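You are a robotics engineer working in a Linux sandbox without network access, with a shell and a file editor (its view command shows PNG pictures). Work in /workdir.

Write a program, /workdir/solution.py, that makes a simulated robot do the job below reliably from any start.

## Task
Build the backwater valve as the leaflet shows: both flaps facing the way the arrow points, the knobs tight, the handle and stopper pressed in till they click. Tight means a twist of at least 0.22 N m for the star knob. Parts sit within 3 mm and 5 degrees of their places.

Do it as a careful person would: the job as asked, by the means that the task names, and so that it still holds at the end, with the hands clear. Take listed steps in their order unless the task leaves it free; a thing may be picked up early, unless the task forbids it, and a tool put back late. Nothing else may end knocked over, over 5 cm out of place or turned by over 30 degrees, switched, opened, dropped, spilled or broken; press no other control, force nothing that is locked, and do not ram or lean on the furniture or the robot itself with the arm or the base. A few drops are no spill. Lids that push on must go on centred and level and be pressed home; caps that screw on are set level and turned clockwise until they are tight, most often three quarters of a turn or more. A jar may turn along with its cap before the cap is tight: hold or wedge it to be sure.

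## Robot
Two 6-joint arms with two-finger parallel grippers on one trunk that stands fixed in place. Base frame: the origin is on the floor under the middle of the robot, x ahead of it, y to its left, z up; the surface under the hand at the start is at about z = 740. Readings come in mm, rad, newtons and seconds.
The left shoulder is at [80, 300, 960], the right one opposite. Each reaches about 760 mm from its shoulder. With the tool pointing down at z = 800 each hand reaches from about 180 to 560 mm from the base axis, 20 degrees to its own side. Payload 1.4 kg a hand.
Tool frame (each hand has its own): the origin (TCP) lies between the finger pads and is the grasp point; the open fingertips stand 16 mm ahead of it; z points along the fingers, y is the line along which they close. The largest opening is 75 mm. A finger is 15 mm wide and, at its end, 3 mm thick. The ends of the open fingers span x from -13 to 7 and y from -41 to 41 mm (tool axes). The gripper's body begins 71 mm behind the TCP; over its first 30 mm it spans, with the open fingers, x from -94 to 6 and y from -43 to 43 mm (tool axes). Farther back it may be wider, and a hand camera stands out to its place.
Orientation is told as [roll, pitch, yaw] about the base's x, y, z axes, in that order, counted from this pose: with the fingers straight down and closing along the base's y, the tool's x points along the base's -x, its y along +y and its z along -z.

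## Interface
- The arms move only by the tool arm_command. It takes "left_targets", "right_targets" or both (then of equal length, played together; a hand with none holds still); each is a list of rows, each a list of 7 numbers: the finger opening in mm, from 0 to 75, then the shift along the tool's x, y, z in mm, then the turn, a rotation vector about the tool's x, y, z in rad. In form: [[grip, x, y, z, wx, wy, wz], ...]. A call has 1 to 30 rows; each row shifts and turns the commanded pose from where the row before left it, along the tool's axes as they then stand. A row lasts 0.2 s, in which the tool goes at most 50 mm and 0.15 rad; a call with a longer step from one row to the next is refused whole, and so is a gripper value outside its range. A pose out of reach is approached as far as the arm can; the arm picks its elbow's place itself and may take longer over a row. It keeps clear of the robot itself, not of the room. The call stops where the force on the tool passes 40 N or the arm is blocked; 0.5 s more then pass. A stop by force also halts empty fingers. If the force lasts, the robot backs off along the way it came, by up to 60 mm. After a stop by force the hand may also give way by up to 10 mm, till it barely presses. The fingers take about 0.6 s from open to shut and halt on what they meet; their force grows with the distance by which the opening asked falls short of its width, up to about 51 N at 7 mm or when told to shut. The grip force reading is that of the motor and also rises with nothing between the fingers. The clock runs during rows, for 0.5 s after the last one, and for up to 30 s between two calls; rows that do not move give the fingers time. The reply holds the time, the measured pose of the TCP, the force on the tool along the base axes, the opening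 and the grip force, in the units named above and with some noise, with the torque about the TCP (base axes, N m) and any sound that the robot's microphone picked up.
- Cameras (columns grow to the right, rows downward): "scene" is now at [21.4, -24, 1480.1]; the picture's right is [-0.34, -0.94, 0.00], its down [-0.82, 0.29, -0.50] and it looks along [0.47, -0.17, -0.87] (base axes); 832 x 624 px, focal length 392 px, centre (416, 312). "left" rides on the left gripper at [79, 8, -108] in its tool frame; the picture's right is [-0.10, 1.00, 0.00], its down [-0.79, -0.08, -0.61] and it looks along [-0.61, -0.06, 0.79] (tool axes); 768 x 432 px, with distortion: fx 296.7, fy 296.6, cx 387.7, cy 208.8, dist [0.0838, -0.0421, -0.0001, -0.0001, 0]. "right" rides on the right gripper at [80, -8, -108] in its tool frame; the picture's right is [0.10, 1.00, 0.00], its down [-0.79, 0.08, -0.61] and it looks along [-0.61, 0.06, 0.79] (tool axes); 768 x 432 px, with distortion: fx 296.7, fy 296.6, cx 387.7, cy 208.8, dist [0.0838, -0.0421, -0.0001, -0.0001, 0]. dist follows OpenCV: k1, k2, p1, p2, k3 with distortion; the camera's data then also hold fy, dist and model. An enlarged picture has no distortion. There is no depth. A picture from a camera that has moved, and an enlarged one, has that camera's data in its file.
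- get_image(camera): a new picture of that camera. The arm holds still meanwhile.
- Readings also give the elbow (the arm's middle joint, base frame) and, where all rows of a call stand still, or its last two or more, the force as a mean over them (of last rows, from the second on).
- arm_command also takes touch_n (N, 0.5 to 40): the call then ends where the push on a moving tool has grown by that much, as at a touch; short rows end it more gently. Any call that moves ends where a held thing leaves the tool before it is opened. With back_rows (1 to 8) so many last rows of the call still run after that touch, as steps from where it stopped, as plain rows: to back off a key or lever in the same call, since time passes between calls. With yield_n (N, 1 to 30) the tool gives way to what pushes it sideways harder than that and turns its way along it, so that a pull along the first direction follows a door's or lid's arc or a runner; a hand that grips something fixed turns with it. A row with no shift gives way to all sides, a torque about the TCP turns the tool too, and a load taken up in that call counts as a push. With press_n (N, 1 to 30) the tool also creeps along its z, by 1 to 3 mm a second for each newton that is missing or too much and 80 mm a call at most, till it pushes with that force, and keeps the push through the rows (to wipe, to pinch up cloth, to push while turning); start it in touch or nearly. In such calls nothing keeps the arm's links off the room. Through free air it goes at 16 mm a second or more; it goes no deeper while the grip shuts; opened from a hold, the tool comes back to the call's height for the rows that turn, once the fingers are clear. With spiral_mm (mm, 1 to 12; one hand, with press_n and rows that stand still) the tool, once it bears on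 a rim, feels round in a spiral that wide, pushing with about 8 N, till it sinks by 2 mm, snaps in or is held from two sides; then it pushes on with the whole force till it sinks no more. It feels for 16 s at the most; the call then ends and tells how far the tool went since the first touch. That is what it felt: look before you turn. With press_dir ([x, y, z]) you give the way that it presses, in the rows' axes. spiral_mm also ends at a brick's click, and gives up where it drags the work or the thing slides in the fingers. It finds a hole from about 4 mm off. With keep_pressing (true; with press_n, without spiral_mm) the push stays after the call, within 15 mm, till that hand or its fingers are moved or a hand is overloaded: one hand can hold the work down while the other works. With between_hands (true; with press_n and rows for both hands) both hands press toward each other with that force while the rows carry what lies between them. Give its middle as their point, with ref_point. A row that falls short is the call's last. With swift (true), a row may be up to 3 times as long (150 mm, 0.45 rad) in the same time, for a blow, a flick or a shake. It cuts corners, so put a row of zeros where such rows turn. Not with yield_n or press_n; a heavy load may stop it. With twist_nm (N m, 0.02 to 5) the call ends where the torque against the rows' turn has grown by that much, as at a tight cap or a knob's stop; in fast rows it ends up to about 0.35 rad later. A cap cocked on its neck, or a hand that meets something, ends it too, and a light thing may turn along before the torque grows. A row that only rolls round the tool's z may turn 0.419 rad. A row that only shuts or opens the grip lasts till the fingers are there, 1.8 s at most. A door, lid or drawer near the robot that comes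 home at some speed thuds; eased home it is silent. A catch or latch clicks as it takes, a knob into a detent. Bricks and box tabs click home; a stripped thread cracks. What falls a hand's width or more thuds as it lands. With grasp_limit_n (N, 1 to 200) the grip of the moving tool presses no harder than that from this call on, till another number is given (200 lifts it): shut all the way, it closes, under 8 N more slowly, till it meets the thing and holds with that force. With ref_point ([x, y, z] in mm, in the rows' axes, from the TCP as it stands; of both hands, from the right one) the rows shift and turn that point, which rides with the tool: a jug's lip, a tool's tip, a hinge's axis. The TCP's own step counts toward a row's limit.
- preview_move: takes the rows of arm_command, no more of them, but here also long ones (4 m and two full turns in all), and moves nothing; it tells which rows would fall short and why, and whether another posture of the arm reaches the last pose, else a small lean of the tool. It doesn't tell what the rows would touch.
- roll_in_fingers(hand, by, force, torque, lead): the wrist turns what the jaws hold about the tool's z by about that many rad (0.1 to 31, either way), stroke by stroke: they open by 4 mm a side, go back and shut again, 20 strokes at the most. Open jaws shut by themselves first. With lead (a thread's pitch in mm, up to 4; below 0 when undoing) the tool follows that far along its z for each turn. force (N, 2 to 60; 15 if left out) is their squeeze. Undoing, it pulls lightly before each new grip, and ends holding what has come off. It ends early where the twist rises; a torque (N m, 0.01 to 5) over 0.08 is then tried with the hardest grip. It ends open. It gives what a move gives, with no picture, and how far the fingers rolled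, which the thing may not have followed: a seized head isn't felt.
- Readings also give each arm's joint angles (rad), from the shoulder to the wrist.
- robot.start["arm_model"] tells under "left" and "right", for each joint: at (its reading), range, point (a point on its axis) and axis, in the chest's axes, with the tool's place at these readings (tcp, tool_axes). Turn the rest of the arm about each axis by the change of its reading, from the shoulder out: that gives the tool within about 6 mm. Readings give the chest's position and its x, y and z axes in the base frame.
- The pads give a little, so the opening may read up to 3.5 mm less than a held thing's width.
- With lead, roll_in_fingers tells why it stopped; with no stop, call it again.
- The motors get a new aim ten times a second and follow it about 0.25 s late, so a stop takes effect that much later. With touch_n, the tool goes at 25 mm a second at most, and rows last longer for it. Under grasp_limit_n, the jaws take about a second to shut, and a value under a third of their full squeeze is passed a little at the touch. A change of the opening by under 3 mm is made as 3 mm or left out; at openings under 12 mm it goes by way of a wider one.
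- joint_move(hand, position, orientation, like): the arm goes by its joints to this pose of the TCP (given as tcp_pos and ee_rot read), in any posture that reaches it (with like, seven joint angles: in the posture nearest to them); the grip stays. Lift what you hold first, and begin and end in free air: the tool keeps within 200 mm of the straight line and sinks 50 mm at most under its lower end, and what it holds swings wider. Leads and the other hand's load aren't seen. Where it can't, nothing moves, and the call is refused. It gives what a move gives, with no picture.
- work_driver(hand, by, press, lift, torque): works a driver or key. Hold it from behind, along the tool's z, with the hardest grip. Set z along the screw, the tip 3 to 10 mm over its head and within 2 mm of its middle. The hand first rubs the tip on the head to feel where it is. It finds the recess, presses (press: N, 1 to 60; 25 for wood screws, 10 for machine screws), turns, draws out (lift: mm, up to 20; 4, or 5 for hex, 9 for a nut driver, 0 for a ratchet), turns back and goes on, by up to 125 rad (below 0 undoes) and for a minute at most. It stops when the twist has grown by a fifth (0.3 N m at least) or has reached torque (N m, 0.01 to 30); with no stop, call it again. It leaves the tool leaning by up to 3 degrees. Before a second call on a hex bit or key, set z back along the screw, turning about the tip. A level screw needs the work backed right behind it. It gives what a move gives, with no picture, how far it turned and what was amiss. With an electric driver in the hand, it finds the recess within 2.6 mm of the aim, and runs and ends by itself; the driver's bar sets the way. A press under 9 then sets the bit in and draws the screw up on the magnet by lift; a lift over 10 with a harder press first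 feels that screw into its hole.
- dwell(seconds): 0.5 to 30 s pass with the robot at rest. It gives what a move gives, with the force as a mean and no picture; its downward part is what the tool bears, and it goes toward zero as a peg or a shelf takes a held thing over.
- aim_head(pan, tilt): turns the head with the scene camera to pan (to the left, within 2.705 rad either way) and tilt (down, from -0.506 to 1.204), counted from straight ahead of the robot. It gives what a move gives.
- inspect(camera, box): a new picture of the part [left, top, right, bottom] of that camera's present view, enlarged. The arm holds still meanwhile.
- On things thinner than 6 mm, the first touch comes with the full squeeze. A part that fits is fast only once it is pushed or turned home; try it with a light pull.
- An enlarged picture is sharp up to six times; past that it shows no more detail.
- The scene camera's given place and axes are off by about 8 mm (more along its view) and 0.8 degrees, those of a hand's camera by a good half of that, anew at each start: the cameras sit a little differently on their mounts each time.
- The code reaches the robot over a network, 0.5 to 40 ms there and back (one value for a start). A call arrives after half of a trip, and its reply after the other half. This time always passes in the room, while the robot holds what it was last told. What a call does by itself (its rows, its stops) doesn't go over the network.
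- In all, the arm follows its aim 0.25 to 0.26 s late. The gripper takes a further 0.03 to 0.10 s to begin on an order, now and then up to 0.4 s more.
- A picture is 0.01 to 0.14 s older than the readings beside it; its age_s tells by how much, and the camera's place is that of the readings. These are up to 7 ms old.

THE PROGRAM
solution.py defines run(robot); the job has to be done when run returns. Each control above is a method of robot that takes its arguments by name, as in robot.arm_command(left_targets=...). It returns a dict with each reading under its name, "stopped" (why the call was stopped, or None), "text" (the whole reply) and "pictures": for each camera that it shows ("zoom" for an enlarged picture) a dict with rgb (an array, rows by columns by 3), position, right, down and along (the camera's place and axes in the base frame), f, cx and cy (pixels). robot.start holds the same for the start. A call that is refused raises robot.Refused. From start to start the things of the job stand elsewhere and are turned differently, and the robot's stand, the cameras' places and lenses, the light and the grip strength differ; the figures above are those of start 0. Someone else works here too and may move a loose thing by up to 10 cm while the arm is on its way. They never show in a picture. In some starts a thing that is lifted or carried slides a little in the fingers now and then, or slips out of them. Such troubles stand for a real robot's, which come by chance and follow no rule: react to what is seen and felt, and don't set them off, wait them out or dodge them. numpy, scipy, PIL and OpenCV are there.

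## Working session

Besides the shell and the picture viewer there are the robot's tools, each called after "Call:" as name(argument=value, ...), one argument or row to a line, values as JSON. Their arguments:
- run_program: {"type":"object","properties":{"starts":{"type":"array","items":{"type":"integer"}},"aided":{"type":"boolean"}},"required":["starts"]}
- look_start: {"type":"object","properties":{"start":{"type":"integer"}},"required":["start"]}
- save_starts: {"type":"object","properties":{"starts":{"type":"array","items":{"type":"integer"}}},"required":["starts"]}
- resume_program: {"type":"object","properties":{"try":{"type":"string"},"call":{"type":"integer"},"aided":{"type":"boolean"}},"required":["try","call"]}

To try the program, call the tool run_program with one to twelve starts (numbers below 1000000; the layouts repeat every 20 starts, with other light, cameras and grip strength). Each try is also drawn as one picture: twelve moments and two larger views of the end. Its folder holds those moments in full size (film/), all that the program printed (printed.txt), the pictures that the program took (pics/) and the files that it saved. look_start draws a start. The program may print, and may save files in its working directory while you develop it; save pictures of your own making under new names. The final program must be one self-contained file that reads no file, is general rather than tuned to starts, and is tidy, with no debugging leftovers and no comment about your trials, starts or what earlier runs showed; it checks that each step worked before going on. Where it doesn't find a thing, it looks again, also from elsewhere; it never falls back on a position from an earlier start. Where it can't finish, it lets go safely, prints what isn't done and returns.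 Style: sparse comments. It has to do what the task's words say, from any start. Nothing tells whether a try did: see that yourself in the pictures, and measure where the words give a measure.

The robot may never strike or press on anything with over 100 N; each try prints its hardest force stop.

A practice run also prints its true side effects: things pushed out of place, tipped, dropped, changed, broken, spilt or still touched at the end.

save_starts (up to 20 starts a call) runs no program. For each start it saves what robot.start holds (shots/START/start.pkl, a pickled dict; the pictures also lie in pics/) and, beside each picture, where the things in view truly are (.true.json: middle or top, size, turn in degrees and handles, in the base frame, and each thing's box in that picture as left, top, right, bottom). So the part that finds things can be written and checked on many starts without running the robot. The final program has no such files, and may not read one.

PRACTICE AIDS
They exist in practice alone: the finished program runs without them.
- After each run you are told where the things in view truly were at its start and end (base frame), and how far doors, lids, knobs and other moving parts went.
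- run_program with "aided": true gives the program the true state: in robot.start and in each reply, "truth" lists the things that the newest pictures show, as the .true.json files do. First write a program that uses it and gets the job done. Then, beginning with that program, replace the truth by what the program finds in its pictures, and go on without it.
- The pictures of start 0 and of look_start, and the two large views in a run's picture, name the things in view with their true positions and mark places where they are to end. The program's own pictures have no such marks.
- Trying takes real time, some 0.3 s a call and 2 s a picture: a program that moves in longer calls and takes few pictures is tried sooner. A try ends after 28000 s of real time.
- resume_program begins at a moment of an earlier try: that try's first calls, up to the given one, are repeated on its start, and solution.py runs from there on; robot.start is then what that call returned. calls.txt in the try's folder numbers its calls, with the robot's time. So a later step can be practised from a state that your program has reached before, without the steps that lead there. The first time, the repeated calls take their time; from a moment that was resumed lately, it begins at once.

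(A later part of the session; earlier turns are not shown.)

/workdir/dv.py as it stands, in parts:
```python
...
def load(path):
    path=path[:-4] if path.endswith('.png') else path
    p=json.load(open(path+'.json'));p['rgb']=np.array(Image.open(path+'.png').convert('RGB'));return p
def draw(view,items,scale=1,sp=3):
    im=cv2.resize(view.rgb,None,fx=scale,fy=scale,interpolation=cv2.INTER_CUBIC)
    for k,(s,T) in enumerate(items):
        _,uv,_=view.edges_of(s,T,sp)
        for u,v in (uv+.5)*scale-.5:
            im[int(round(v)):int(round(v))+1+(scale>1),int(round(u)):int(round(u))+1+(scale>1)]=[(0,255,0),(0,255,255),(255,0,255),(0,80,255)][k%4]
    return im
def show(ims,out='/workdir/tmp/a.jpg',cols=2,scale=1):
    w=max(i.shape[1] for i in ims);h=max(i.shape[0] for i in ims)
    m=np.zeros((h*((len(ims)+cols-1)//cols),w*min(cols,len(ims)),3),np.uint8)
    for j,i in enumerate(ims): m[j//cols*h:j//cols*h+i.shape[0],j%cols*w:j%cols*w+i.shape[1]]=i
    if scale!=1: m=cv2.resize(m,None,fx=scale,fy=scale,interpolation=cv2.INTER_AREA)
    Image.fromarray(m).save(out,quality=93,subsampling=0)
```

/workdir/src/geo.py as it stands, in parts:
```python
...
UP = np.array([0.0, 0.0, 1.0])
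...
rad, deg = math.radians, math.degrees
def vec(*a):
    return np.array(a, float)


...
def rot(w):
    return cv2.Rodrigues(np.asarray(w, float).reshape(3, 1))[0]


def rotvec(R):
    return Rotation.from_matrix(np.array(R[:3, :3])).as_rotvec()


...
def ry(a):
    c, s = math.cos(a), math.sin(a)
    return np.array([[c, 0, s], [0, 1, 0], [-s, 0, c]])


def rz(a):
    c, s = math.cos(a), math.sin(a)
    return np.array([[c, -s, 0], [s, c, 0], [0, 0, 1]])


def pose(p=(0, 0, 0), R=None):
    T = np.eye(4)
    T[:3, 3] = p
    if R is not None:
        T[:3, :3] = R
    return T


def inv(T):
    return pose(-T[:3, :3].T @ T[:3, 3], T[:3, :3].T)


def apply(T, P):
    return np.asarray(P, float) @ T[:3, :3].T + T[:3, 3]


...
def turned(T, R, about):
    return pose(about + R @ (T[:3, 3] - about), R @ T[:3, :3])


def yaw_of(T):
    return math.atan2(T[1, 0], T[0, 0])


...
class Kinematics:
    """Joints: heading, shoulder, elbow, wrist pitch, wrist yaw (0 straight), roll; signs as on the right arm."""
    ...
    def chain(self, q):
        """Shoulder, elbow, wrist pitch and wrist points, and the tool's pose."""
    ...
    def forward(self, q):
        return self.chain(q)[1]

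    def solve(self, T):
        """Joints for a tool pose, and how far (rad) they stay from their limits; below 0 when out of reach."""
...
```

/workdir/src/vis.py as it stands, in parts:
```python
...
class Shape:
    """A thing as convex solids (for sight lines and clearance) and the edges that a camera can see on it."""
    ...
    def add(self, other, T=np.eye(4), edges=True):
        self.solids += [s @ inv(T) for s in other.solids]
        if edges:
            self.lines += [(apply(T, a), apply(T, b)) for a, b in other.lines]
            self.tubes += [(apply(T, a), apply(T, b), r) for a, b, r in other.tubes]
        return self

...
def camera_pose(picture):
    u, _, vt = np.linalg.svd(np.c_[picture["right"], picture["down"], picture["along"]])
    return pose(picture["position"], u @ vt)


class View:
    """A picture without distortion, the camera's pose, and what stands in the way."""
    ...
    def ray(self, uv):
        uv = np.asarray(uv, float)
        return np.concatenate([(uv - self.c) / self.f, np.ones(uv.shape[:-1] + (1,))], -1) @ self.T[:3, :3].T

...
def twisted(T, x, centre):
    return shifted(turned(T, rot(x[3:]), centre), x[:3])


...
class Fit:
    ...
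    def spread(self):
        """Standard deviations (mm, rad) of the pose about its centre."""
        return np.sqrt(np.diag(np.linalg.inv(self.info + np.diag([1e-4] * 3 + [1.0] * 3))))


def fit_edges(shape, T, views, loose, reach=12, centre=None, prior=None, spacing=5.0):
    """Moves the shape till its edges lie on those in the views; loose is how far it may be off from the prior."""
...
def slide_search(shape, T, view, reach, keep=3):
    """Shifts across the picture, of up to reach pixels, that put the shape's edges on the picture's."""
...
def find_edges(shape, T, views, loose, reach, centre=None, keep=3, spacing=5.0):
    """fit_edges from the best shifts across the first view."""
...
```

Call:
run_program(
  starts=[2],
)

```text
start 2: the program ran to its end; ended at 132 s after 102 calls; force stops 0; side effects: none; picture: runs/004_start2/film.png
truly, at the start (base frame, mm): steel flap gate middle [567.0, 204.0, 815.0], turned -178.0 degrees; black flap gate middle [637.0, 206.0, 815.0], turned -178.0 degrees; lid gasket middle [404.0, 229.0, 757.0], turned -90.0 degrees; backwater valve lid middle [600.0, -415.0, 758.0], turned 85.0 degrees; star knob middle [350.0, 65.0, 753.0], turned 76.0 degrees; star knob middle [357.0, -31.0, 753.0], turned 53.0 degrees; star knob middle [398.0, -177.0, 753.0], turned 10.0 degrees; star knob middle [416.0, 48.0, 753.0], turned -129.0 degrees; locking handle middle [481.0, -221.0, 752.0], turned -95.0 degrees; test stopper middle [434.0, -75.0, 756.0], turned -91.0 degrees; lever block middle [415.0, -290.0, 757.0], turned -90.0 degrees; gasket rest middle [404.0, 229.0, 748.0], turned -90.0 degrees; gate rack middle [607.0, 205.0, 762.0], turned 2.0 degrees
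truly, at the end (base frame, mm): steel flap gate middle [567.0, 204.0, 815.0], turned -178.0 degrees; black flap gate middle [637.0, 206.0, 815.0], turned -178.0 degrees; lid gasket middle [404.0, 229.0, 757.0], turned -90.0 degrees; backwater valve lid middle [600.0, -415.0, 758.0], turned 85.0 degrees; star knob middle [350.0, 65.0, 753.0], turned 76.0 degrees; star knob middle [357.0, -31.0, 753.0], turned 53.0 degrees; star knob middle [398.0, -177.0, 753.0], turned 10.0 degrees; star knob middle [416.0, 48.0, 753.0], turned -129.0 degrees; locking handle middle [481.0, -221.0, 752.0], turned -95.0 degrees; test stopper middle [434.0, -75.0, 756.0], turned -91.0 degrees
l 0.0 dp [-0.5  -3.78  0.13] dq deg [-0.91 -0.52  0.21  0.08 -0.65 -0.51] m 0.60 F [0.2, -0.1, -0.4]  
cal 8 t 74.0 real 0.0 dp [ 0.36 -1.47  1.99] dq deg [-0.28 -0.45  0.03  0.24 -0.28 -0.36] m 0.70 F [-1.2, 0.2, 0.6]  
cal 5 t 75.6 real 0.0 dp [-1.06 -1.04  1.3 ] dq deg [-0.11 -0.53  0.25 -0.   -0.32 -0.07] m 0.72 F [-0.7, -0.8, -0.8]  
cal 8 t 77.8 real 0.0 dp [-1.04  0.76 -0.08] dq deg [ 0.42 -0.15  0.21  0.01  0.63  0.09] m 0.79 F [-0.3, -0.1, -0.6]  
cal 7 t 79.7 real 0.0 dp [-3.98 -3.53 -1.95] dq deg [ 0.02 -1.88  3.53 -1.73  0.41 -0.1 ] m 0.28 F [-0.2, -0.7, 0.3]  
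cal 8 t 81.9 real 0.0 dp [-1.66  0.21 -4.48] dq deg [ 0.17 -0.61  1.55 -0.75  0.21  0.08] m 0.44 F [0.2, 0.6, -0.2]  
cal 14 t 85.2 real 0.0 dp [0.08 0.35 1.17] dq deg [ 0.24 -0.4   0.01 -0.22  0.23  0.63] m 0.32 F [0.0, -0.1, 0.5]  
cal 13 t 88.4 real 0.0 dp [ 1.89  1.09 -0.53] dq deg [-0.18  0.5  -0.49  0.01 -0.19 -0.31] m 0.23 F [-0.8, -0.5, -0.8]  
cal 14 t 91.8 real 0.0 dp [-0.46  0.12  0.99] dq deg [ 0.37 -0.34 -0.18  0.37  0.84  0.  ] m 0.49 F [0.6, 1.0, 0.9]  
cal 11 t 94.5 real 0.0 dp [-0.14 -1.56 -3.28] dq deg [-0.16 -0.3   1.18 -0.95  0.15 -0.35] m 0.57 F [-1.4, 0.2, 0.1]  
cal 9 t 96.9 real 0.0 dp [-0.27 -0.36 -0.27] dq deg [-0.07 -0.01 -0.07  0.16 -0.08  0.17] m 0.89 F [-0.5, -0.1, 0.8]  
cal 7 t 98.9 real 0.0 dp [1.21 0.27 0.48] dq deg [-0.46  0.22 -0.19 -0.24 -0.37 -0.38] m 0.43 F [0.2, 1.0, 0.2]  
cal 13 t 102.0 real 0.0 dp [ 0.23 -0.57  2.83] dq deg [ 0.01  0.28 -0.94  0.66  0.5  -0.13] m 0.28 F [-2.0, -0.1, -0.7]  
cal 10 t 104.6 real 0.0 dp [-2.11 -0.73 -0.07] dq deg [ 0.12 -0.35  0.31  0.26 -0.18  0.19] m 0.28 F [-0.1, -0.2, 0.9]  
via 18 t 108.8 real 0.0 dp [ 1.84 -0.83 -1.34] dq deg [-0.28  0.11  0.23 -0.11  0.01  0.11] m 0.54 F [-0.4, -0.9, -0.4]  
hand 12 t 111.7 real 0.0 dp [-1.4  0.3  1.1] dq deg [ 0.15 -0.47  0.44 -0.18  0.3   0.09] m 0.05 F [-0.3, -0.2, -0.7]  
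hand 15 t 115.4 real 0.0 dp [0.5 0.2 0.1] dq deg [-0.03  0.63 -0.8   0.66  0.13  0.26] m 0.10 F [1.1, 0.5, -0.5]  
hand 15 t 119.1 real 0.0 dp [ 0.1 -1.9 -0.6] dq deg [-0.24  0.41 -0.58  1.44  0.47 -1.06] m 0.14 F [-0.5, -0.2, 0.0]  
hand 13 t 122.3 real 0.0 dp [ 0.1 -0.6  0. ] dq deg [-0.15  0.   -0.16  0.24 -0.14  0.02] m 0.87 F [0.4, 0.0, -0.1]  
hand 26 t 127.4 real 0.0 dp [-13.3  -0.2 -16.5] dq deg [ -2.88  -5.8    8.29 -11.32  -8.84 -17.46] m -0.19 F [0.0, -0.4, 0.2]  
park 18 t 131.7 real 0.0 dp [ 46.51 -38.03 -32.6 ] dq deg [  8.77  19.37 -11.52   3.32   6.2    0.  ] m 0.34 F [1.0, -0.9, 0.6]
```

```bash
cd /workdir; cat > tmp/cal1.py <<'E'
exec(open('/workdir/dv.py').read())
L=pickle.load(open('/workdir/runs/004_start2/log.pkl','rb'));st=L[0]['start']
S={e['tag']:View(e['pic']) for e in L if e['h']=='scene' and e['tag'] in('body','lid','gasket','block')}
W={'body':(BODY,pose((572,-40,886),rz(rad(-90)))),'lid':(LID,pose((600,-415,740),rz(rad(85)))),'gasket':(GASKET,pose((404,229,756),rz(rad(-90)))),'block':(BLOCK,pose((415,-290,740),rz(rad(-90))))}
ALL=Shape()
for s,T in W.values(): ALL.add(s,T)
f=find_edges(ALL,np.eye(4),list(S.values()),[20,20,20,.03,.03,.03],60,vec(572,-40,850));print(f.support,f.T[:3,3],np.degrees(rotvec(f.T)))
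for k,v in S.items(): v.T=inv(f.T)@v.T
SC=inv(f.T)
ALL=Shape()
for k,(s,T) in W.items():
    g=fit_edges(s,T,[S[k]],[3,3,0,0,0,.02]);print(k,g.support,g.T[:3,3],deg(yaw_of(g.T)));ALL.add(s,g.T)
ims=[];D=[]
for e in L:
    if e['tag']=='cal' and 'pic' in e:
        v=View(e['pic']);v.free[300:,120:620]=False
        f=find_edges(ALL,np.eye(4),[v],[10,10,10,.08,.08,.08],40,v.T[:3,3]+v.T[:3,2]*0) if 0 else None
        best=Fit(np.eye(4))
        for sc,d in slide_search(ALL,np.eye(4),v,40,4):
          for roll in (-.04,0,.04):
            S0=turned(np.eye(4),rot(v.T[:3,:3]@vec(-d[1]/v.f*.8,d[0]/v.f*.8,roll)),v.T[:3,3])
            g=fit_edges(ALL,S0,[v],[15,15,15,.08,.08,.08],18,v.T[:3,3],np.eye(4))
            if g.support>best.support: best=g
        Ct=inv(best.T)@v.T;Mt=Ct@inv(inv(e['M'])@v.T);E=inv(e['M'])@Mt
        print(e['h'],np.degrees(e['q']).round(),'%.2f'%best.support,best.count,'dp',Mt[:3,3]-e['M'][:3,3],'dR tool',np.degrees(rotvec(E)),'sd',best.spread()[:3])
        D.append(dict(h=e['h'],q=e['q'],M=e['M'],C=v.T,Ct=Ct,fit=(best.support,best.count,best.info,best.centre)))
        ims.append(draw(v,[(ALL,best.T)]))
pickle.dump((D,SC),open('/workdir/tmp/cal1.pkl','wb'))
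show(ims[2:8],cols=2,scale=.9)
show([e['pic']['rgb'] for e in L if e['tag']=='hand' and 'pic' in e and e['h']=='scene'][:4],'/workdir/tmp/b.jpg',cols=2,scale=.9)
E
python3 tmp/cal1.py
```

```text
0.675501321747308 [ -3.13 -27.72  -1.79] [-1.04 -0.04  0.59]
body 0.6995779386832867 [572.28 -40.07 886.  ] -90.02812119609496
lid 0.6559166463954027 [ 600.15 -415.01  740.  ] 84.91942951370315
gasket 0.8848000525887053 [404.   228.66 756.  ] -90.45001718367126
block 0.786021570627241 [ 414.69 -289.29  740.  ] -90.06243722741543
left [-0. 27. 93. 60. -0.  0.] 0.74 362 dp [3.32 3.94 3.36] dR tool [-0.45  0.6   3.56] sd [0.56 0.64 0.55]
right [ 0. 27. 93. 60.  0. -0.] 0.60 558 dp [-2.36  5.29 -1.21] dR tool [-0.98 -1.45 -1.76] sd [0.35 0.34 0.44]
left [ -56.   30.   80.   28.  -51. -110.] 0.60 388 dp [-6.37 -2.96 -9.27] dR tool [-1.43  0.95  4.78] sd [0.6  0.69 0.56]
left [  27.    1.  116.  -10.   80. -102.] 0.84 210 dp [ -4.13  -1.67 -11.7 ] dR tool [0.09 0.9  4.25] sd [1.31 1.56 1.7 ]
left [-33. -27. 129.  42.  14. -94.] 0.71 461 dp [-6.63  3.39 -7.76] dR tool [-0.06  0.67  4.59] sd [0.87 1.04 0.95]
left [-30.  -1.  90.  58.  11. -77.] 0.82 523 dp [-7.15  2.35 -5.39] dR tool [-0.22  0.37  4.47] sd [0.83 0.81 0.57]
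left [-32. -19. 127.  17.   1. -70.] 0.64 331 dp [32.52  7.07 17.99] dR tool [-4.42  5.15 -0.05] sd [0.71 1.15 0.93]
left [-48.  41.  58.  40. -31. -69.] 0.77 323 dp [ -2.58   4.47 -10.26] dR tool [-0.04  0.88  4.71] sd [0.43 0.73 0.5 ]
left [-30. -34. 116.  39.  16. -45.] 0.80 217 dp [ 1.23  4.86 -8.16] dR tool [0.34 0.64 4.67] sd [1.35 2.4  1.64]
left [-56. -65. 156.  11.   3. -43.] 0.77 222 dp [ 4.8   5.22 -4.36] dR tool [0.82 0.52 4.49] sd [1.85 2.1  1.28]
left [-54.   1. 101.  24. -12. -38.] 0.78 334 dp [ 2.08  4.54 -5.7 ] dR tool [0.25 0.82 4.49] sd [0.62 0.97 0.92]
left [-40.   1.  81.  65. -24.  -8.] 0.75 434 dp [ 4.59  6.79 -0.2 ] dR tool [0.65 0.13 4.17] sd [1.   0.72 1.01]
left [ 11. -36. 138.  26.  31.  13.] 0.72 289 dp [ 7.8   7.07 -0.52] dR tool [ 0.62 -0.    3.94] sd [1.93 1.06 1.16]
left [ 5. 28. 83. 61. 65. 33.] 0.74 273 dp [10.28  3.43 -6.8 ] dR tool [ 0.08 -0.3   4.42] sd [0.8  0.89 0.75]
left [-17. -20. 120.   9.  -0.  46.] 0.78 349 dp [5.49 2.75 4.22] dR tool [ 0.28 -0.53  4.04] sd [0.81 0.62 0.94]
left [ 10. -11. 106.  28.  32.  48.] 0.79 273 dp [7.82 4.7  3.5 ] dR tool [ 0.33 -0.43  3.89] sd [1.2  1.08 1.25]
left [-57.  13.  95.  34. -36.  96.] 0.73 669 dp [  2.34 -11.77   1.5 ] dR tool [-0.15 -0.58  4.49] sd [0.58 0.5  0.36]
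left [-45. -13. 107.  51. -26.  97.] 0.68 638 dp [  3.03 -10.9    3.12] dR tool [-0.31 -0.46  4.26] sd [1.02 0.59 0.47]
right [  21.  -25.  143.   10.   -6. -110.] 0.71 494 dp [-1.96 -2.16  3.44] dR tool [ 1.58  0.06 -1.88] sd [0.59 0.42 0.47]
right [ 40. -21. 160. -23.  26. -99.] 0.71 485 dp [-3.96  0.9   0.85] dR tool [ 1.46  0.04 -1.83] sd [0.53 0.6  0.59]
right [ 25. -47. 141.   6.  11. -84.] 0.67 327 dp [-5.83  0.27  0.08] dR tool [ 1.84 -0.77 -2.38] sd [1.31 1.24 1.22]
right [ 54. -10. 123.  25.  30. -78.] 0.76 377 dp [-2.32 -2.8  -2.79] dR tool [ 1.37 -1.55 -1.28] sd [0.74 1.05 0.88]
right [ 42.   4. 101.  27.  32. -77.] 0.67 407 dp [-3.87 -1.16 -1.33] dR tool [ 1.21 -0.91 -1.56] sd [0.79 1.   0.78]
right [ 18. -12. 106.  43.   4. -57.] 0.61 433 dp [-0.66 -1.86  0.65] dR tool [ 0.4  -1.52 -2.01] sd [1.05 0.75 1.08]
right [ 26.  36.  57.  70.  -0. -36.] 0.64 543 dp [-1.37 -0.79 -1.6 ] dR tool [-0.24 -1.83 -2.05] sd [0.35 0.33 0.62]
right [ 30.  -9.  88.  62.  14. -29.] 0.76 376 dp [-3.77 -1.71 -3.07] dR tool [-0.36 -1.95 -1.56] sd [1.24 1.05 1.46]
right [-18. -43. 145.  44. -69.   3.] 0.72 287 dp [-3.09  3.17  1.37] dR tool [-0.48 -0.47 -4.28] sd [1.1  1.64 1.25]
right [50. 16. 65. 75. 20. 28.] 0.80 403 dp [-7.56  5.72 -0.56] dR tool [-1.65 -0.51 -1.6 ] sd [0.68 0.92 0.67]
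right [ 17. -53. 147.  14. -44.  49.] 0.77 245 dp [-8.05  2.4   2.72] dR tool [-1.57 -0.33 -3.98] sd [1.21 2.28 1.09]
right [  3.  30.  70.  55. -46.  59.] 0.72 450 dp [-3.14  0.43  4.69] dR tool [-1.59  0.28 -3.28] sd [0.51 0.57 0.4 ]
right [ 26. -19. 122.  17.  -4.  67.] 0.75 380 dp [-6.71  3.58  3.79] dR tool [-1.66  0.18 -2.58] sd [0.56 0.73 0.66]
right [ 39. -39. 138.  49.  16.  93.] 0.75 509 dp [-3.25  7.69  2.39] dR tool [-1.3   1.25 -1.69] sd [0.63 1.05 0.81]
right [ 30.  29.  48.  59.  -1. 102.] 0.64 398 dp [-2.73  6.56  5.09] dR tool [-0.98  1.1  -2.44] sd [0.67 1.1  0.87]
right [ 51.   3. 110.  61.  40. 102.] 0.74 566 dp [-2.56  9.15 -2.84] dR tool [-0.14  1.63 -1.06] sd [0.47 0.66 0.44]
```

View /workdir/tmp/b.jpg

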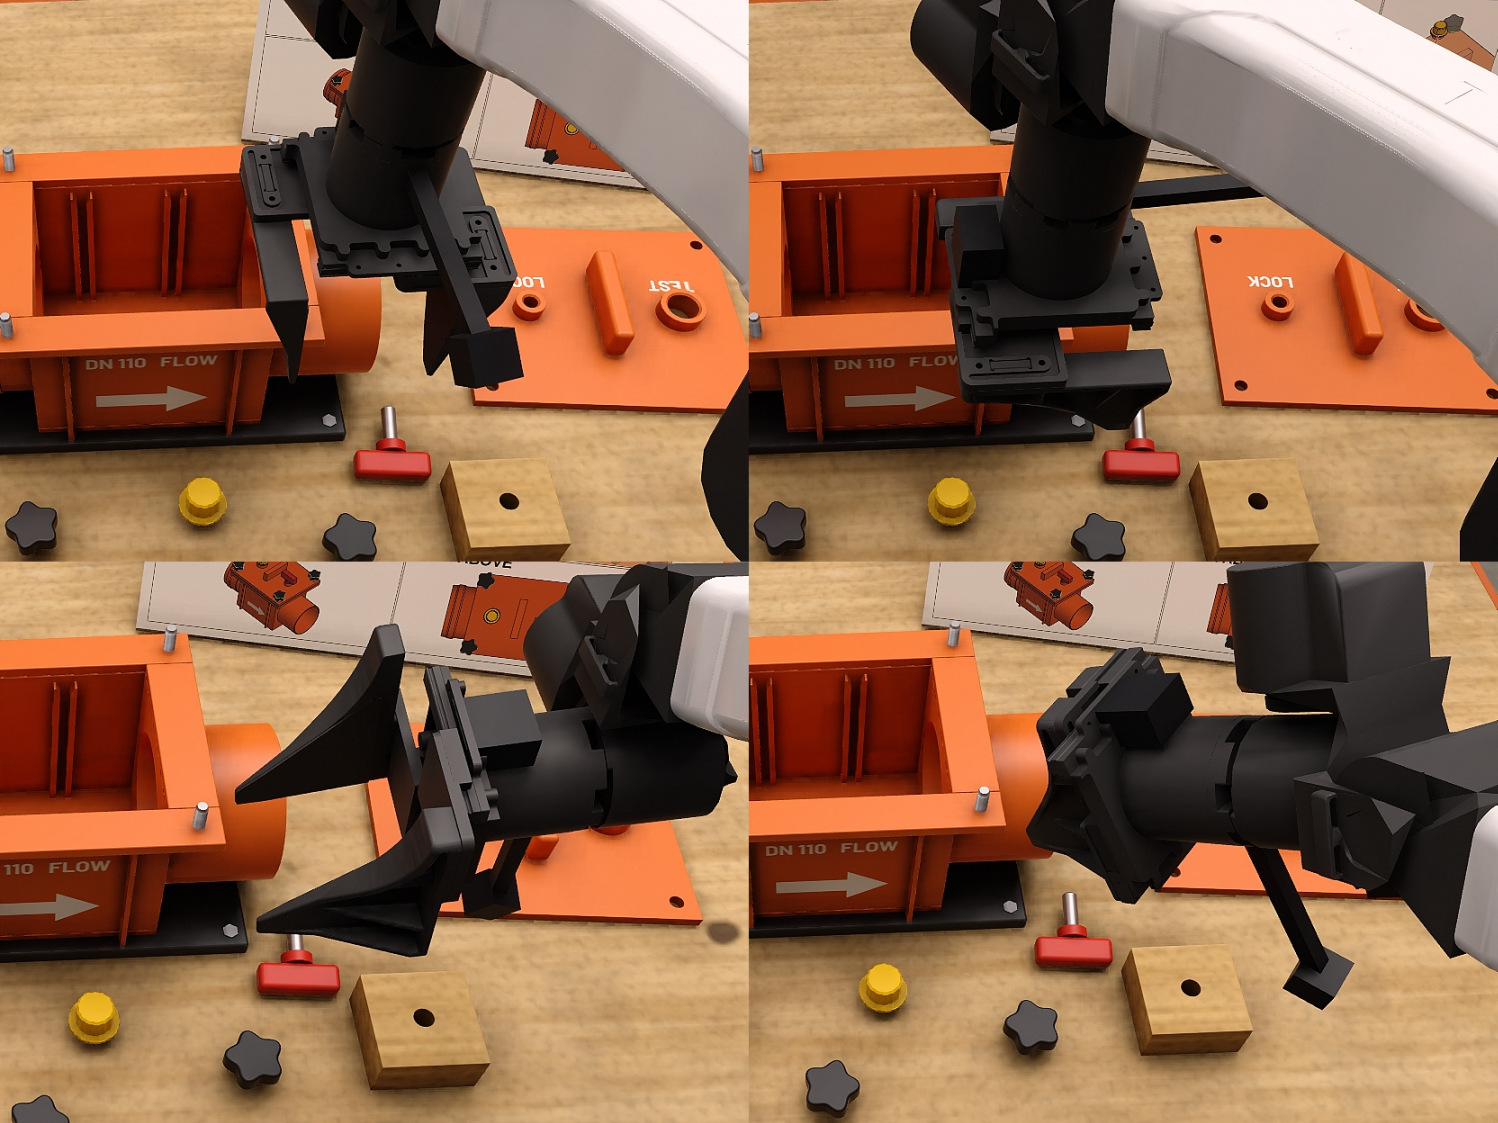

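```bash
cd /workdir; cat > tmp/cal2.py <<'E'
exec(open('/workdir/dv.py').read())
D,SC=pickle.load(open('/workdir/tmp/cal1.pkl','rb'))
st=pickle.load(open('/workdir/shots/2/start.pkl','rb'))
def axes(k,q):
    pts,T=k.chain(q);H=rz(q[0]);R=H@ry(q[1]+q[2]+q[3])
    return np.array([UP,H[:,1],H[:,1],H[:,1],R[:,0],T[:3,2]]),np.array([k.base,pts[0],pts[1],pts[2],pts[3],pts[3]]),pts,T
def torque(k,q):
    A,O,pts,T=axes(k,q)
    ms=[(1,(pts[0]+pts[1])/2,1.4),(2,(pts[1]+pts[2])/2,1.0),(3,(pts[2]+pts[3])/2,.45),(4,pts[3],.4),(5,apply(T,(-40,0,-100)),.7)]
    return np.array([sum(A[j]@np.cross(p-O[j],-UP*m*9.81e-3) for i,p,m in ms if i>=j) for j in range(6)])
for h in ('left','right'):
    k=Kinematics(st,h);d=[e for e in D if e['h']==h]
    if h=='left': d.pop(5)
    for mode in ('off','off+mount','off+mount+grav','off+mount+grav+sign','off+mount+grav+sign+base'):
        def model(x,e):
            q=k.solve(e['M'])[0];t=torque(k,q)
            dq=x[:6]+(x[12:18]*t if 'grav' in mode else 0)+(x[18:24]*np.tanh(t/.1) if 'sign' in mode else 0)
            Mn=inv(e['M'])@e['C']
            if 'mount' in mode: Mn=Mn@pose(x[6:9],rot(x[9:12]))
            T=k.forward(q+dq)@Mn
            if 'base' in mode: T=twisted(T,x[24:30],k.base)
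            return T
        def res(x):
            r=[]
            for e in d:
                T=model(x,e);dd=np.r_[T[:3,3]-e['Ct'][:3,3],rotvec(T[:3,:3]@e['Ct'][:3,:3].T)]
                cov=np.linalg.inv(e['fit'][2])*4+np.diag([.3**2]*3+[.001**2]*3)
                r.append(np.linalg.cholesky(np.linalg.inv(cov)).T@dd)
            return np.r_[np.concatenate(r),x/np.r_[[.05]*6,[4]*3,[.008]*3,[.01]*6,[.01]*6,[3]*3,[.01]*3]]
        s=least_squares(res,np.zeros(30),loss='soft_l1',x_scale='jac');x=s.x
        E=[]
        for e in d:
            T=model(x,e);Mn=inv(e['C'])@e['M'];E.append(np.r_[(T@Mn)[:3,3]-(e['Ct']@Mn)[:3,3],np.degrees(rotvec(T[:3,:3]@e['Ct'][:3,:3].T))])
        print(h,mode,'cost %.0f'%s.cost,'rms',np.sqrt((np.array(E)**2).mean(0)))
        print('    off',np.degrees(x[:6]),'mount',x[6:9],np.degrees(x[9:12]),'grav',np.degrees(x[12:18]),'sign',np.degrees(x[18:24]),'base',x[24:27],np.degrees(x[27:]))
E
python3 tmp/cal2.py
```

```text
left off cost 258 rms [4.27 4.71 4.25 0.33 0.51 0.35]
    off [ 0.01  1.41 -0.94  0.    0.44  4.16] mount [0. 0. 0.] [0. 0. 0.] grav [0. 0. 0. 0. 0. 0.] sign [0. 0. 0. 0. 0. 0.] base [0. 0. 0.] [0. 0. 0.]
left off+mount cost 74 rms [1.73 1.56 2.64 0.33 0.43 0.26]
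    off [ 0.05  1.13 -0.94  0.16  0.8   4.31] mount [ 4.91  0.75 -1.83] [0.06 0.28 0.14] grav [0. 0. 0. 0. 0. 0.] sign [0. 0. 0. 0. 0. 0.] base [0. 0. 0.] [0. 0. 0.]
left off+mount+grav cost 64 rms [1.68 1.35 2.63 0.3  0.38 0.26]
    off [ 0.03  0.53 -2.75  0.54  0.79  4.29] mount [ 4.93 -0.49 -0.23] [0.08 0.29 0.15] grav [-0.    0.04  0.32 -0.11  0.78  0.42] sign [0. 0. 0. 0. 0. 0.] base [0. 0. 0.] [0. 0. 0.]
left off+mount+grav+sign cost 53 rms [1.73 1.33 2.37 0.3  0.38 0.23]
    off [ 0.03  0.49 -2.56  0.45  0.8   4.24] mount [ 5.08 -1.24 -0.54] [0.02 0.27 0.14] grav [-0.    0.02  0.29 -0.1   0.74  0.05] sign [ 0.    0.2  -0.08  0.12  0.02  1.01] base [0. 0. 0.] [0. 0. 0.]
left off+mount+grav+sign+base cost 46 rms [1.51 1.22 1.95 0.3  0.3  0.19]
    off [ 0.04  0.47 -1.98  0.44  0.89  4.16] mount [ 5.41 -0.29 -1.35] [0.1  0.23 0.12] grav [-0.    0.02  0.24 -0.16  0.75  0.05] sign [ 0.    0.26 -0.07  0.05  0.07  0.94] base [ 1.11 -0.31 -1.69] [ 0.04 -0.43  0.  ]
right off cost 205 rms [3.35 4.67 3.01 0.36 0.32 0.3 ]
    off [-0.5  -1.3   1.77 -1.86 -1.53 -2.5 ] mount [0. 0. 0.] [0. 0. 0.] grav [0. 0. 0. 0. 0. 0.] sign [0. 0. 0. 0. 0. 0.] base [0. 0. 0.] [0. 0. 0.]
right off+mount cost 105 rms [1.87 2.09 1.65 0.35 0.36 0.3 ]
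    off [-0.39 -0.47  1.08 -1.96 -1.51 -2.22] mount [ 4.33 -0.55 -4.85] [ 0.07 -0.04 -0.19] grav [0. 0. 0. 0. 0. 0.] sign [0. 0. 0. 0. 0. 0.] base [0. 0. 0.] [0. 0. 0.]
right off+mount+grav cost 72 rms [1.57 2.08 0.99 0.3  0.28 0.31]
    off [-0.34 -1.26  1.81 -2.09 -1.43 -2.24] mount [ 4.27 -0.95 -3.9 ] [ 0.07 -0.03 -0.17] grav [-0.    0.07 -0.08  0.19  0.56  0.65] sign [0. 0. 0. 0. 0. 0.] base [0. 0. 0.] [0. 0. 0.]
right off+mount+grav+sign cost 52 rms [1.56 1.97 0.99 0.3  0.28 0.25]
    off [-0.24 -1.45  1.6  -1.98 -1.24 -2.14] mount [ 3.71 -1.35 -3.75] [ 0.12  0.03 -0.13] grav [ 0.    0.05 -0.07  0.15  0.19  0.05] sign [-0.    0.32  0.06  0.07  0.2   0.76] base [0. 0. 0.] [0. 0. 0.]
right off+mount+grav+sign+base cost 45 rms [1.5  1.67 0.92 0.24 0.25 0.21]
    off [-0.47 -1.2   0.72 -1.62 -1.3  -2.34] mount [ 3.44 -1.23 -3.  ] [ 0.14  0.06 -0.11] grav [-0.    0.04 -0.03  0.1   0.05  0.04] sign [0.   0.24 0.03 0.08 0.11 0.63] base [-2.86  1.12 -1.4 ] [-0.1   0.2  -0.02]
```

```bash
cd /workdir
cat > tmp/t.py <<'E'
exec(open('/workdir/dv.py').read())
L=pickle.load(open('/workdir/runs/004_start2/log.pkl','rb'))
t=[e['pic'] for e in L if e['tag']=='tips'];h=[e['pic'] for e in L if e['tag']=='hand2']
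g=lambda a:(255*(a/255.)**.55).astype(np.uint8)
print([(p['f'],p['cx'],p['cy'],p['rgb'].shape) for p in t])
show([g(t[0]['rgb']),g(t[3]['rgb']),g(t[2]['rgb']),g([e['pic'] for e in L if e['tag']=='hand' and e['h']=='right' and 'pic' in e][2]['rgb']),g(h[2]['rgb']),g(h[1]['rgb'])],cols=2)
E
python3 tmp/t.py
```

```text
[(764.8, 329.0, 227.1, (435, 768, 3)), (764.8, 329.0, 227.1, (435, 768, 3)), (764.8, 329.0, 227.1, (435, 768, 3)), (764.8, 329.0, 227.1, (435, 768, 3)), (764.8, 329.0, 227.1, (435, 768, 3))]
```

View /workdir/tmp/a.jpg

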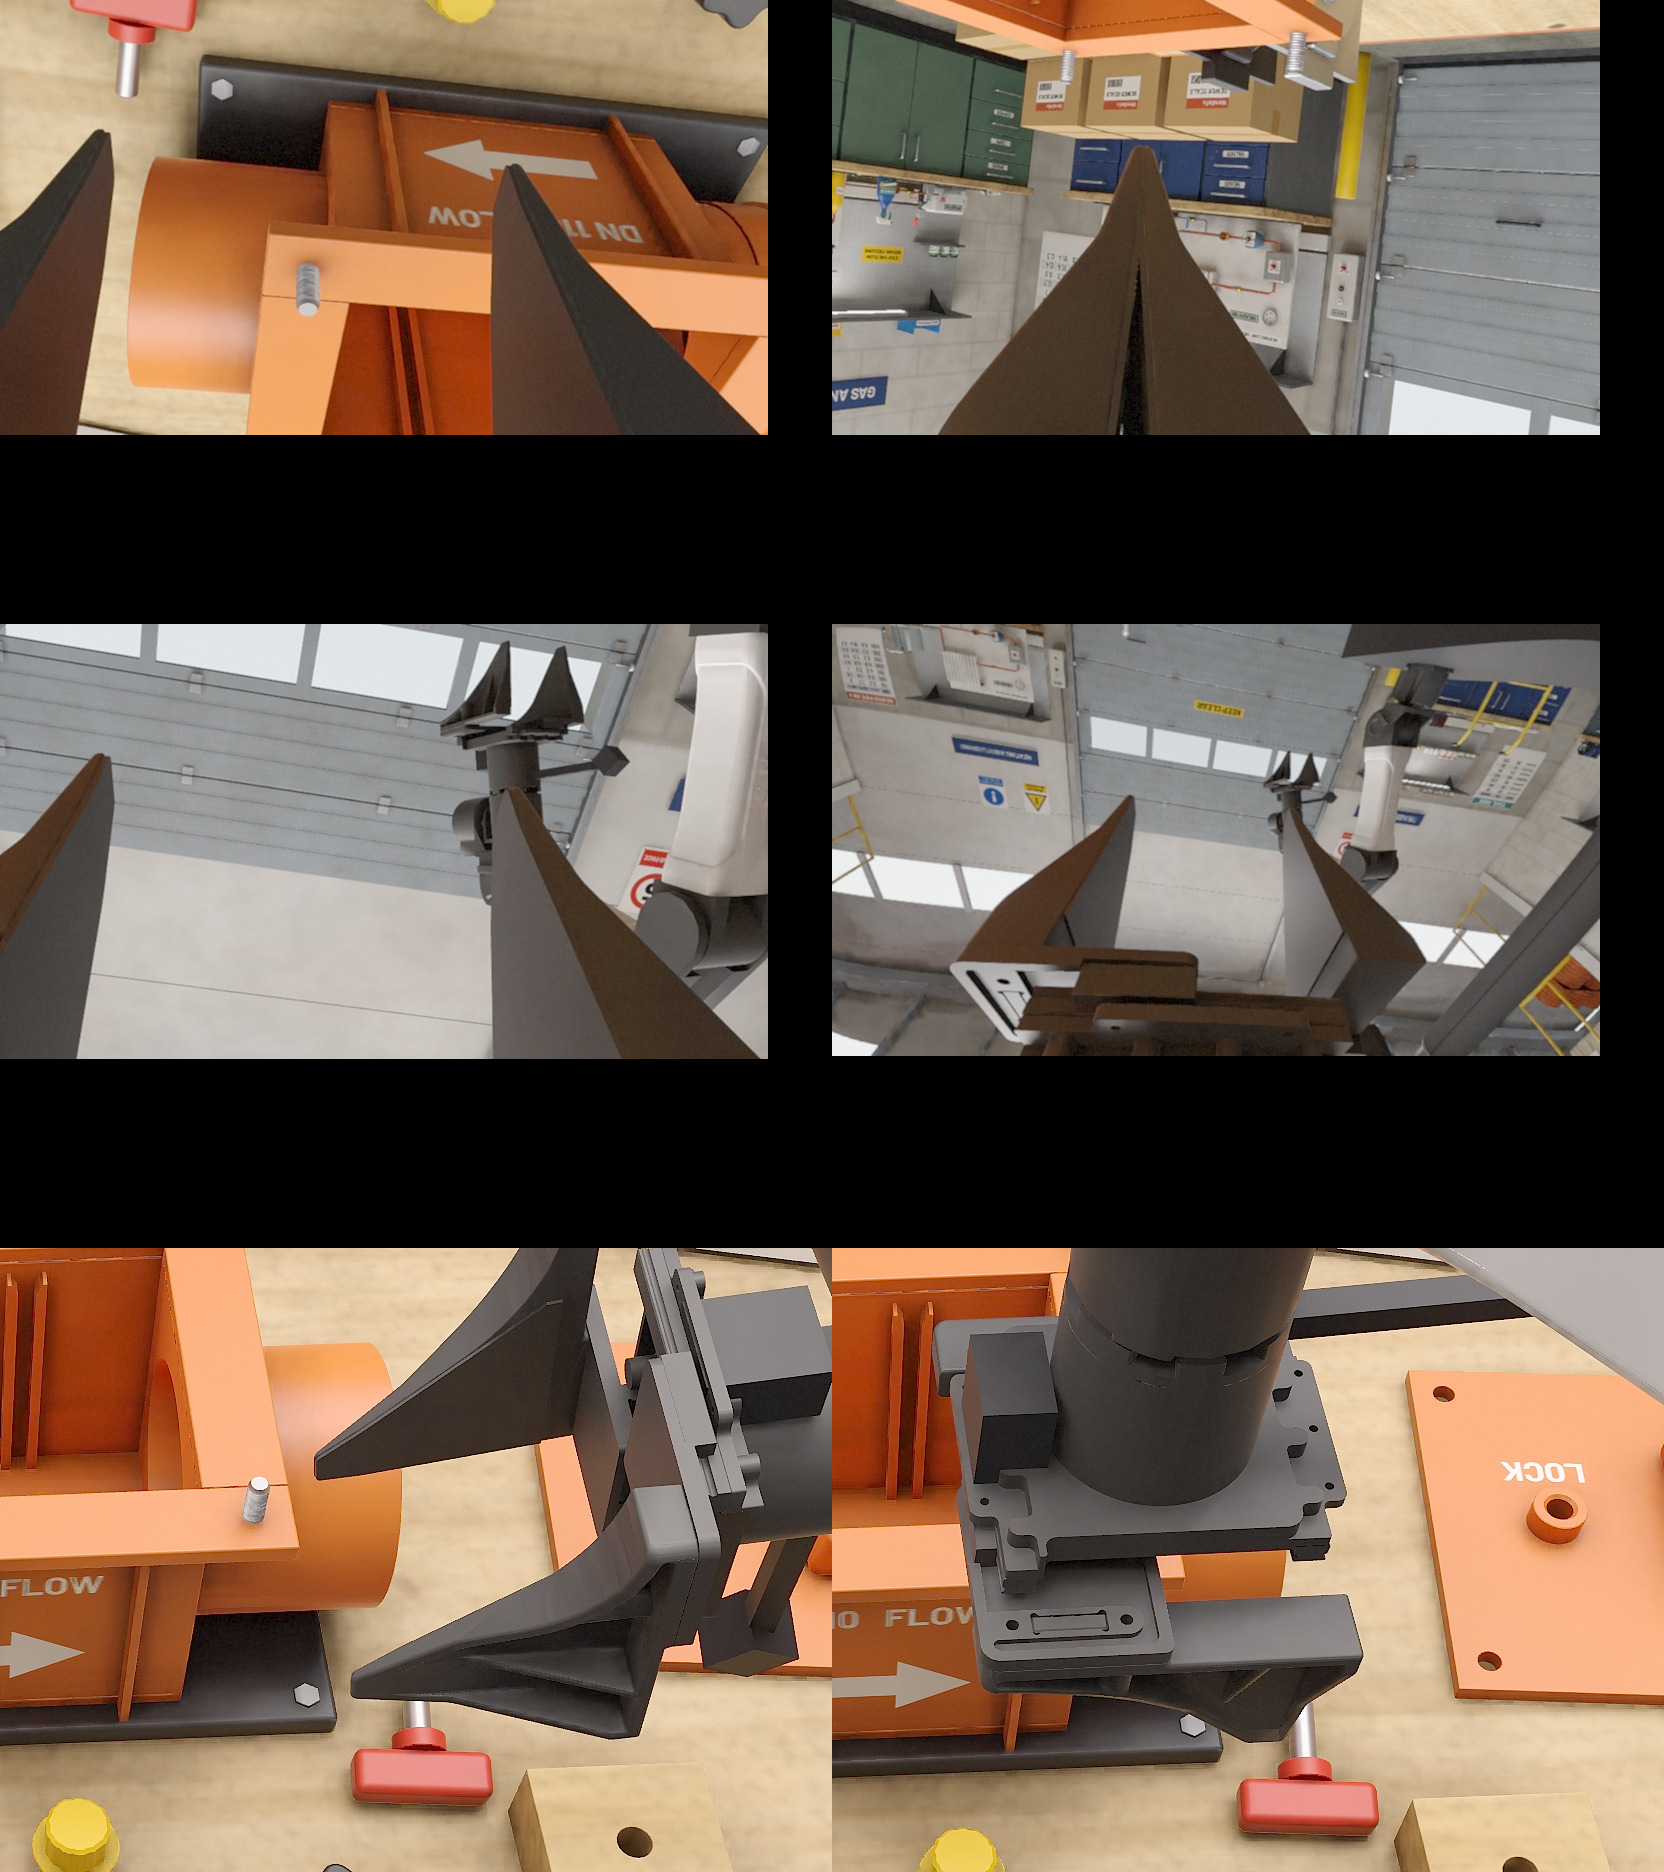

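```bash
cd /workdir; cat > tmp/t.py <<'E'
exec(open('/workdir/dv.py').read())
np.set_printoptions(precision=1)
L=pickle.load(open('/workdir/runs/004_start2/log.pkl','rb'));st=L[0]['start']
D,SC=pickle.load(open('/workdir/tmp/cal1.pkl','rb'))
k=Kinematics(st,'right')
Ms=[e for e in L if e['tag']=='tips'];h=[e['pic'] for e in L if e['tag']=='hand2'];hb=[e['pic'] for e in L if e['tag']=='hand' and e['h']=='scene']
off=np.radians([-0.34,-0.47,1.08,-1.96,-1.51,-2.22])
def mk(pic,i):
    v=View(pic);v.T=SC@v.T;T=k.forward(k.solve(Ms[i]['M'])[0]+off);v.T=inv(T)@v.T;return v
def bp(v,uv,ax,val): d=v.ray(uv);return v.T[:3,3]+d*(val-v.T[ax,3])/d[ax]
v=mk(h[2],2);print(v.T[:3,3])
s=np.sign(v.T[1,3])
print('far inner',[bp(v,(u,w-1248),1,-s*37.5) for u,w in [(316,1462),(318,1479),(400,1466),(572,1436),(400,1385),(470,1330),(510,1310),(555,1300),(590,1290)]])
print('near tip',[bp(v,(u,w-1248),1,s*40) for u,w in [(352,1678),(354,1697)]])
for y in (45,55,65): print(y,'near outer',[bp(v,(u,w-1248),1,s*y) for u,w in [(450,1705),(460,1645),(600,1736),(640,1735),(645,1565),(700,1560),(720,1545),(690,1640)]])
# hand camera: points on the +x face of the fingers
e=Ms[2];Mn=inv(e['M'])@camera_pose(e['pic'])@pose((4,-1,-4));v=View(e['pic'],Mn);print(Mn[:3,3])
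print('tips',[bp(v,(u,w-624),0,3) for u,w in [(97,756),(108,756),(510,788),(521,789)]])
print('outer edge',[bp(v,(u,w-624),0,x) for u,w,x in [(48,840,6),(0,880,6),(579,882,6),(758,1057,6)]])
print('inner edge -x',[bp(v,(u,w-624),1,y) for u,w,y in [(113,800,-37.5),(75,1057,-37.5),(494,830,37.5),(492,1057,37.5)]])
print('inner edge +x',[bp(v,(u,w-624),1,y) for u,w,y in [(0,960,-37.5),(620,1057,37.5)]])
e=[e for e in L if e['tag']=='hand' and e['h']=='right' and 'pic' in e][2];p=dict(e['pic']);v=View(p,Mn)
K=np.array([[p['f'],0,p['cx']],[0,p['fy'],p['cy']],[0,0,1]])
und=lambda u,w:cv2.undistortPoints(np.array([[[u-832.,w-624.]]]),K,p['dist'],None,K)[0,0]
print('wide',[bp(v,und(u,w),0,6) for u,w in [(995,912),(958,962),(1045,946),(1195,955),(1197,1000),(1405,920),(1426,962),(1358,962),(1020,1030),(1352,1030)]])
v=mk(hb[0],0);print('cam cube',[bp(v,(u/.9,w/.9),2,-128) for u,w in [(450,335),(515,326),(522,378),(458,388)]],'stalk',bp(v,(420/.9,178/.9),1,0),bp(v,(483/.9,328/.9),1,-8))
print('plate',[bp(v,(u/.9,w/.9),2,-82) for u,w in [(241,150),(255,215),(517,280),(492,208),(325,272)]])
E
python3 tmp/t.py | sed 's/array//g'
```

```text
[-544.6  337.5   66.3]
far inner [([ -2. , -37.5,  13.9]), ([  7.5, -37.5,  13.3]), ([  6. , -37.5, -12.1]), ([  1.4, -37.5, -64.2]), ([-36.3, -37.5, -10.6]), ([-58.2, -37.5, -29.6]), ([-64.9, -37.5, -40.3]), ([-66.7, -37.5, -52.5]), ([-69. , -37.5, -61.8])]
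near tip [([-1.6, 40. , 14.1]), ([10.2, 40. , 13.4])]
45 near outer [([ 12.5,  45. , -14. ]), ([-22.8,  45. , -14.8]), ([ 43.5,  45. , -60.7]), ([ 45.7,  45. , -72.8]), ([-54.6,  45. , -61. ]), ([-53.8,  45. , -75.3]), ([-60.3,  45. , -79.3]), ([-10.7,  45. , -79.1])]
55 near outer [([ -6.6,  55. , -11.2]), ([-40.7,  55. , -12. ]), ([ 23.4,  55. , -56.3]), ([ 25.6,  55. , -68.1]), ([-71.3,  55. , -56.7]), ([-70.6,  55. , -70.4]), ([-76.8,  55. , -74.3]), ([-29. ,  55. , -74.2])]
65 near outer [([-25.6,  65. ,  -8.5]), ([-58.5,  65. ,  -9.2]), ([  3.3,  65. , -52. ]), ([  5.4,  65. , -63.3]), ([-88.1,  65. , -52.3]), ([-87.4,  65. , -65.6]), ([-93.4,  65. , -69.4]), ([-47.2,  65. , -69.2])]
[  83.3   -4.3 -110.2]
tips [([  3. , -41.4,  18. ]), ([  3. , -39.4,  18.3]), ([ 3. , 40.3, 18.7]), ([ 3. , 42.5, 18.7])]
outer edge [([  6. , -41.5, -13. ]), ([  6. , -45.6, -23.3]), ([  6. ,  45. , -13.5]), ([  6. ,  60.1, -47.4])]
inner edge -x [([ -3. , -37.5,  12.2]), ([-30.5, -37.5, -27. ]), ([-3.5, 37.5, 13. ]), ([-30.9,  37.5, -21.3])]
inner edge +x [([ 12.1, -37.5, -44.8]), ([ 11.9,  37.5, -53.6])]
wide [([  6. , -60.8, -55.1]), ([  6. , -61. , -69.9]), ([  6. , -42.9, -64.9]), ([  6. ,  -3.4, -65.8]), ([  6. ,  -2.1, -77.1]), ([  6. ,  64.1, -49.3]), ([  6. ,  62.9, -63.5]), ([  6. ,  42.6, -64.9]), ([  6. , -39.3, -84.1]), ([  6. ,  34.5, -81.9])]
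cam cube [([  81.9,    4.6, -128. ]), ([  79.,  -24., -128.]), ([ 105.2,  -19.6, -128. ]), ([ 108.3,    7.8, -128. ])] stalk [  -1.5    0.  -134.6] [  82.3   -8.  -132.5]
plate [([-76.5,  65.6, -82. ]), ([-30.8,  64.9, -82. ]), ([ 18.8, -56.3, -82. ]), ([-28.2, -56.3, -82. ]), ([  8.1,  36.2, -82. ])]
```

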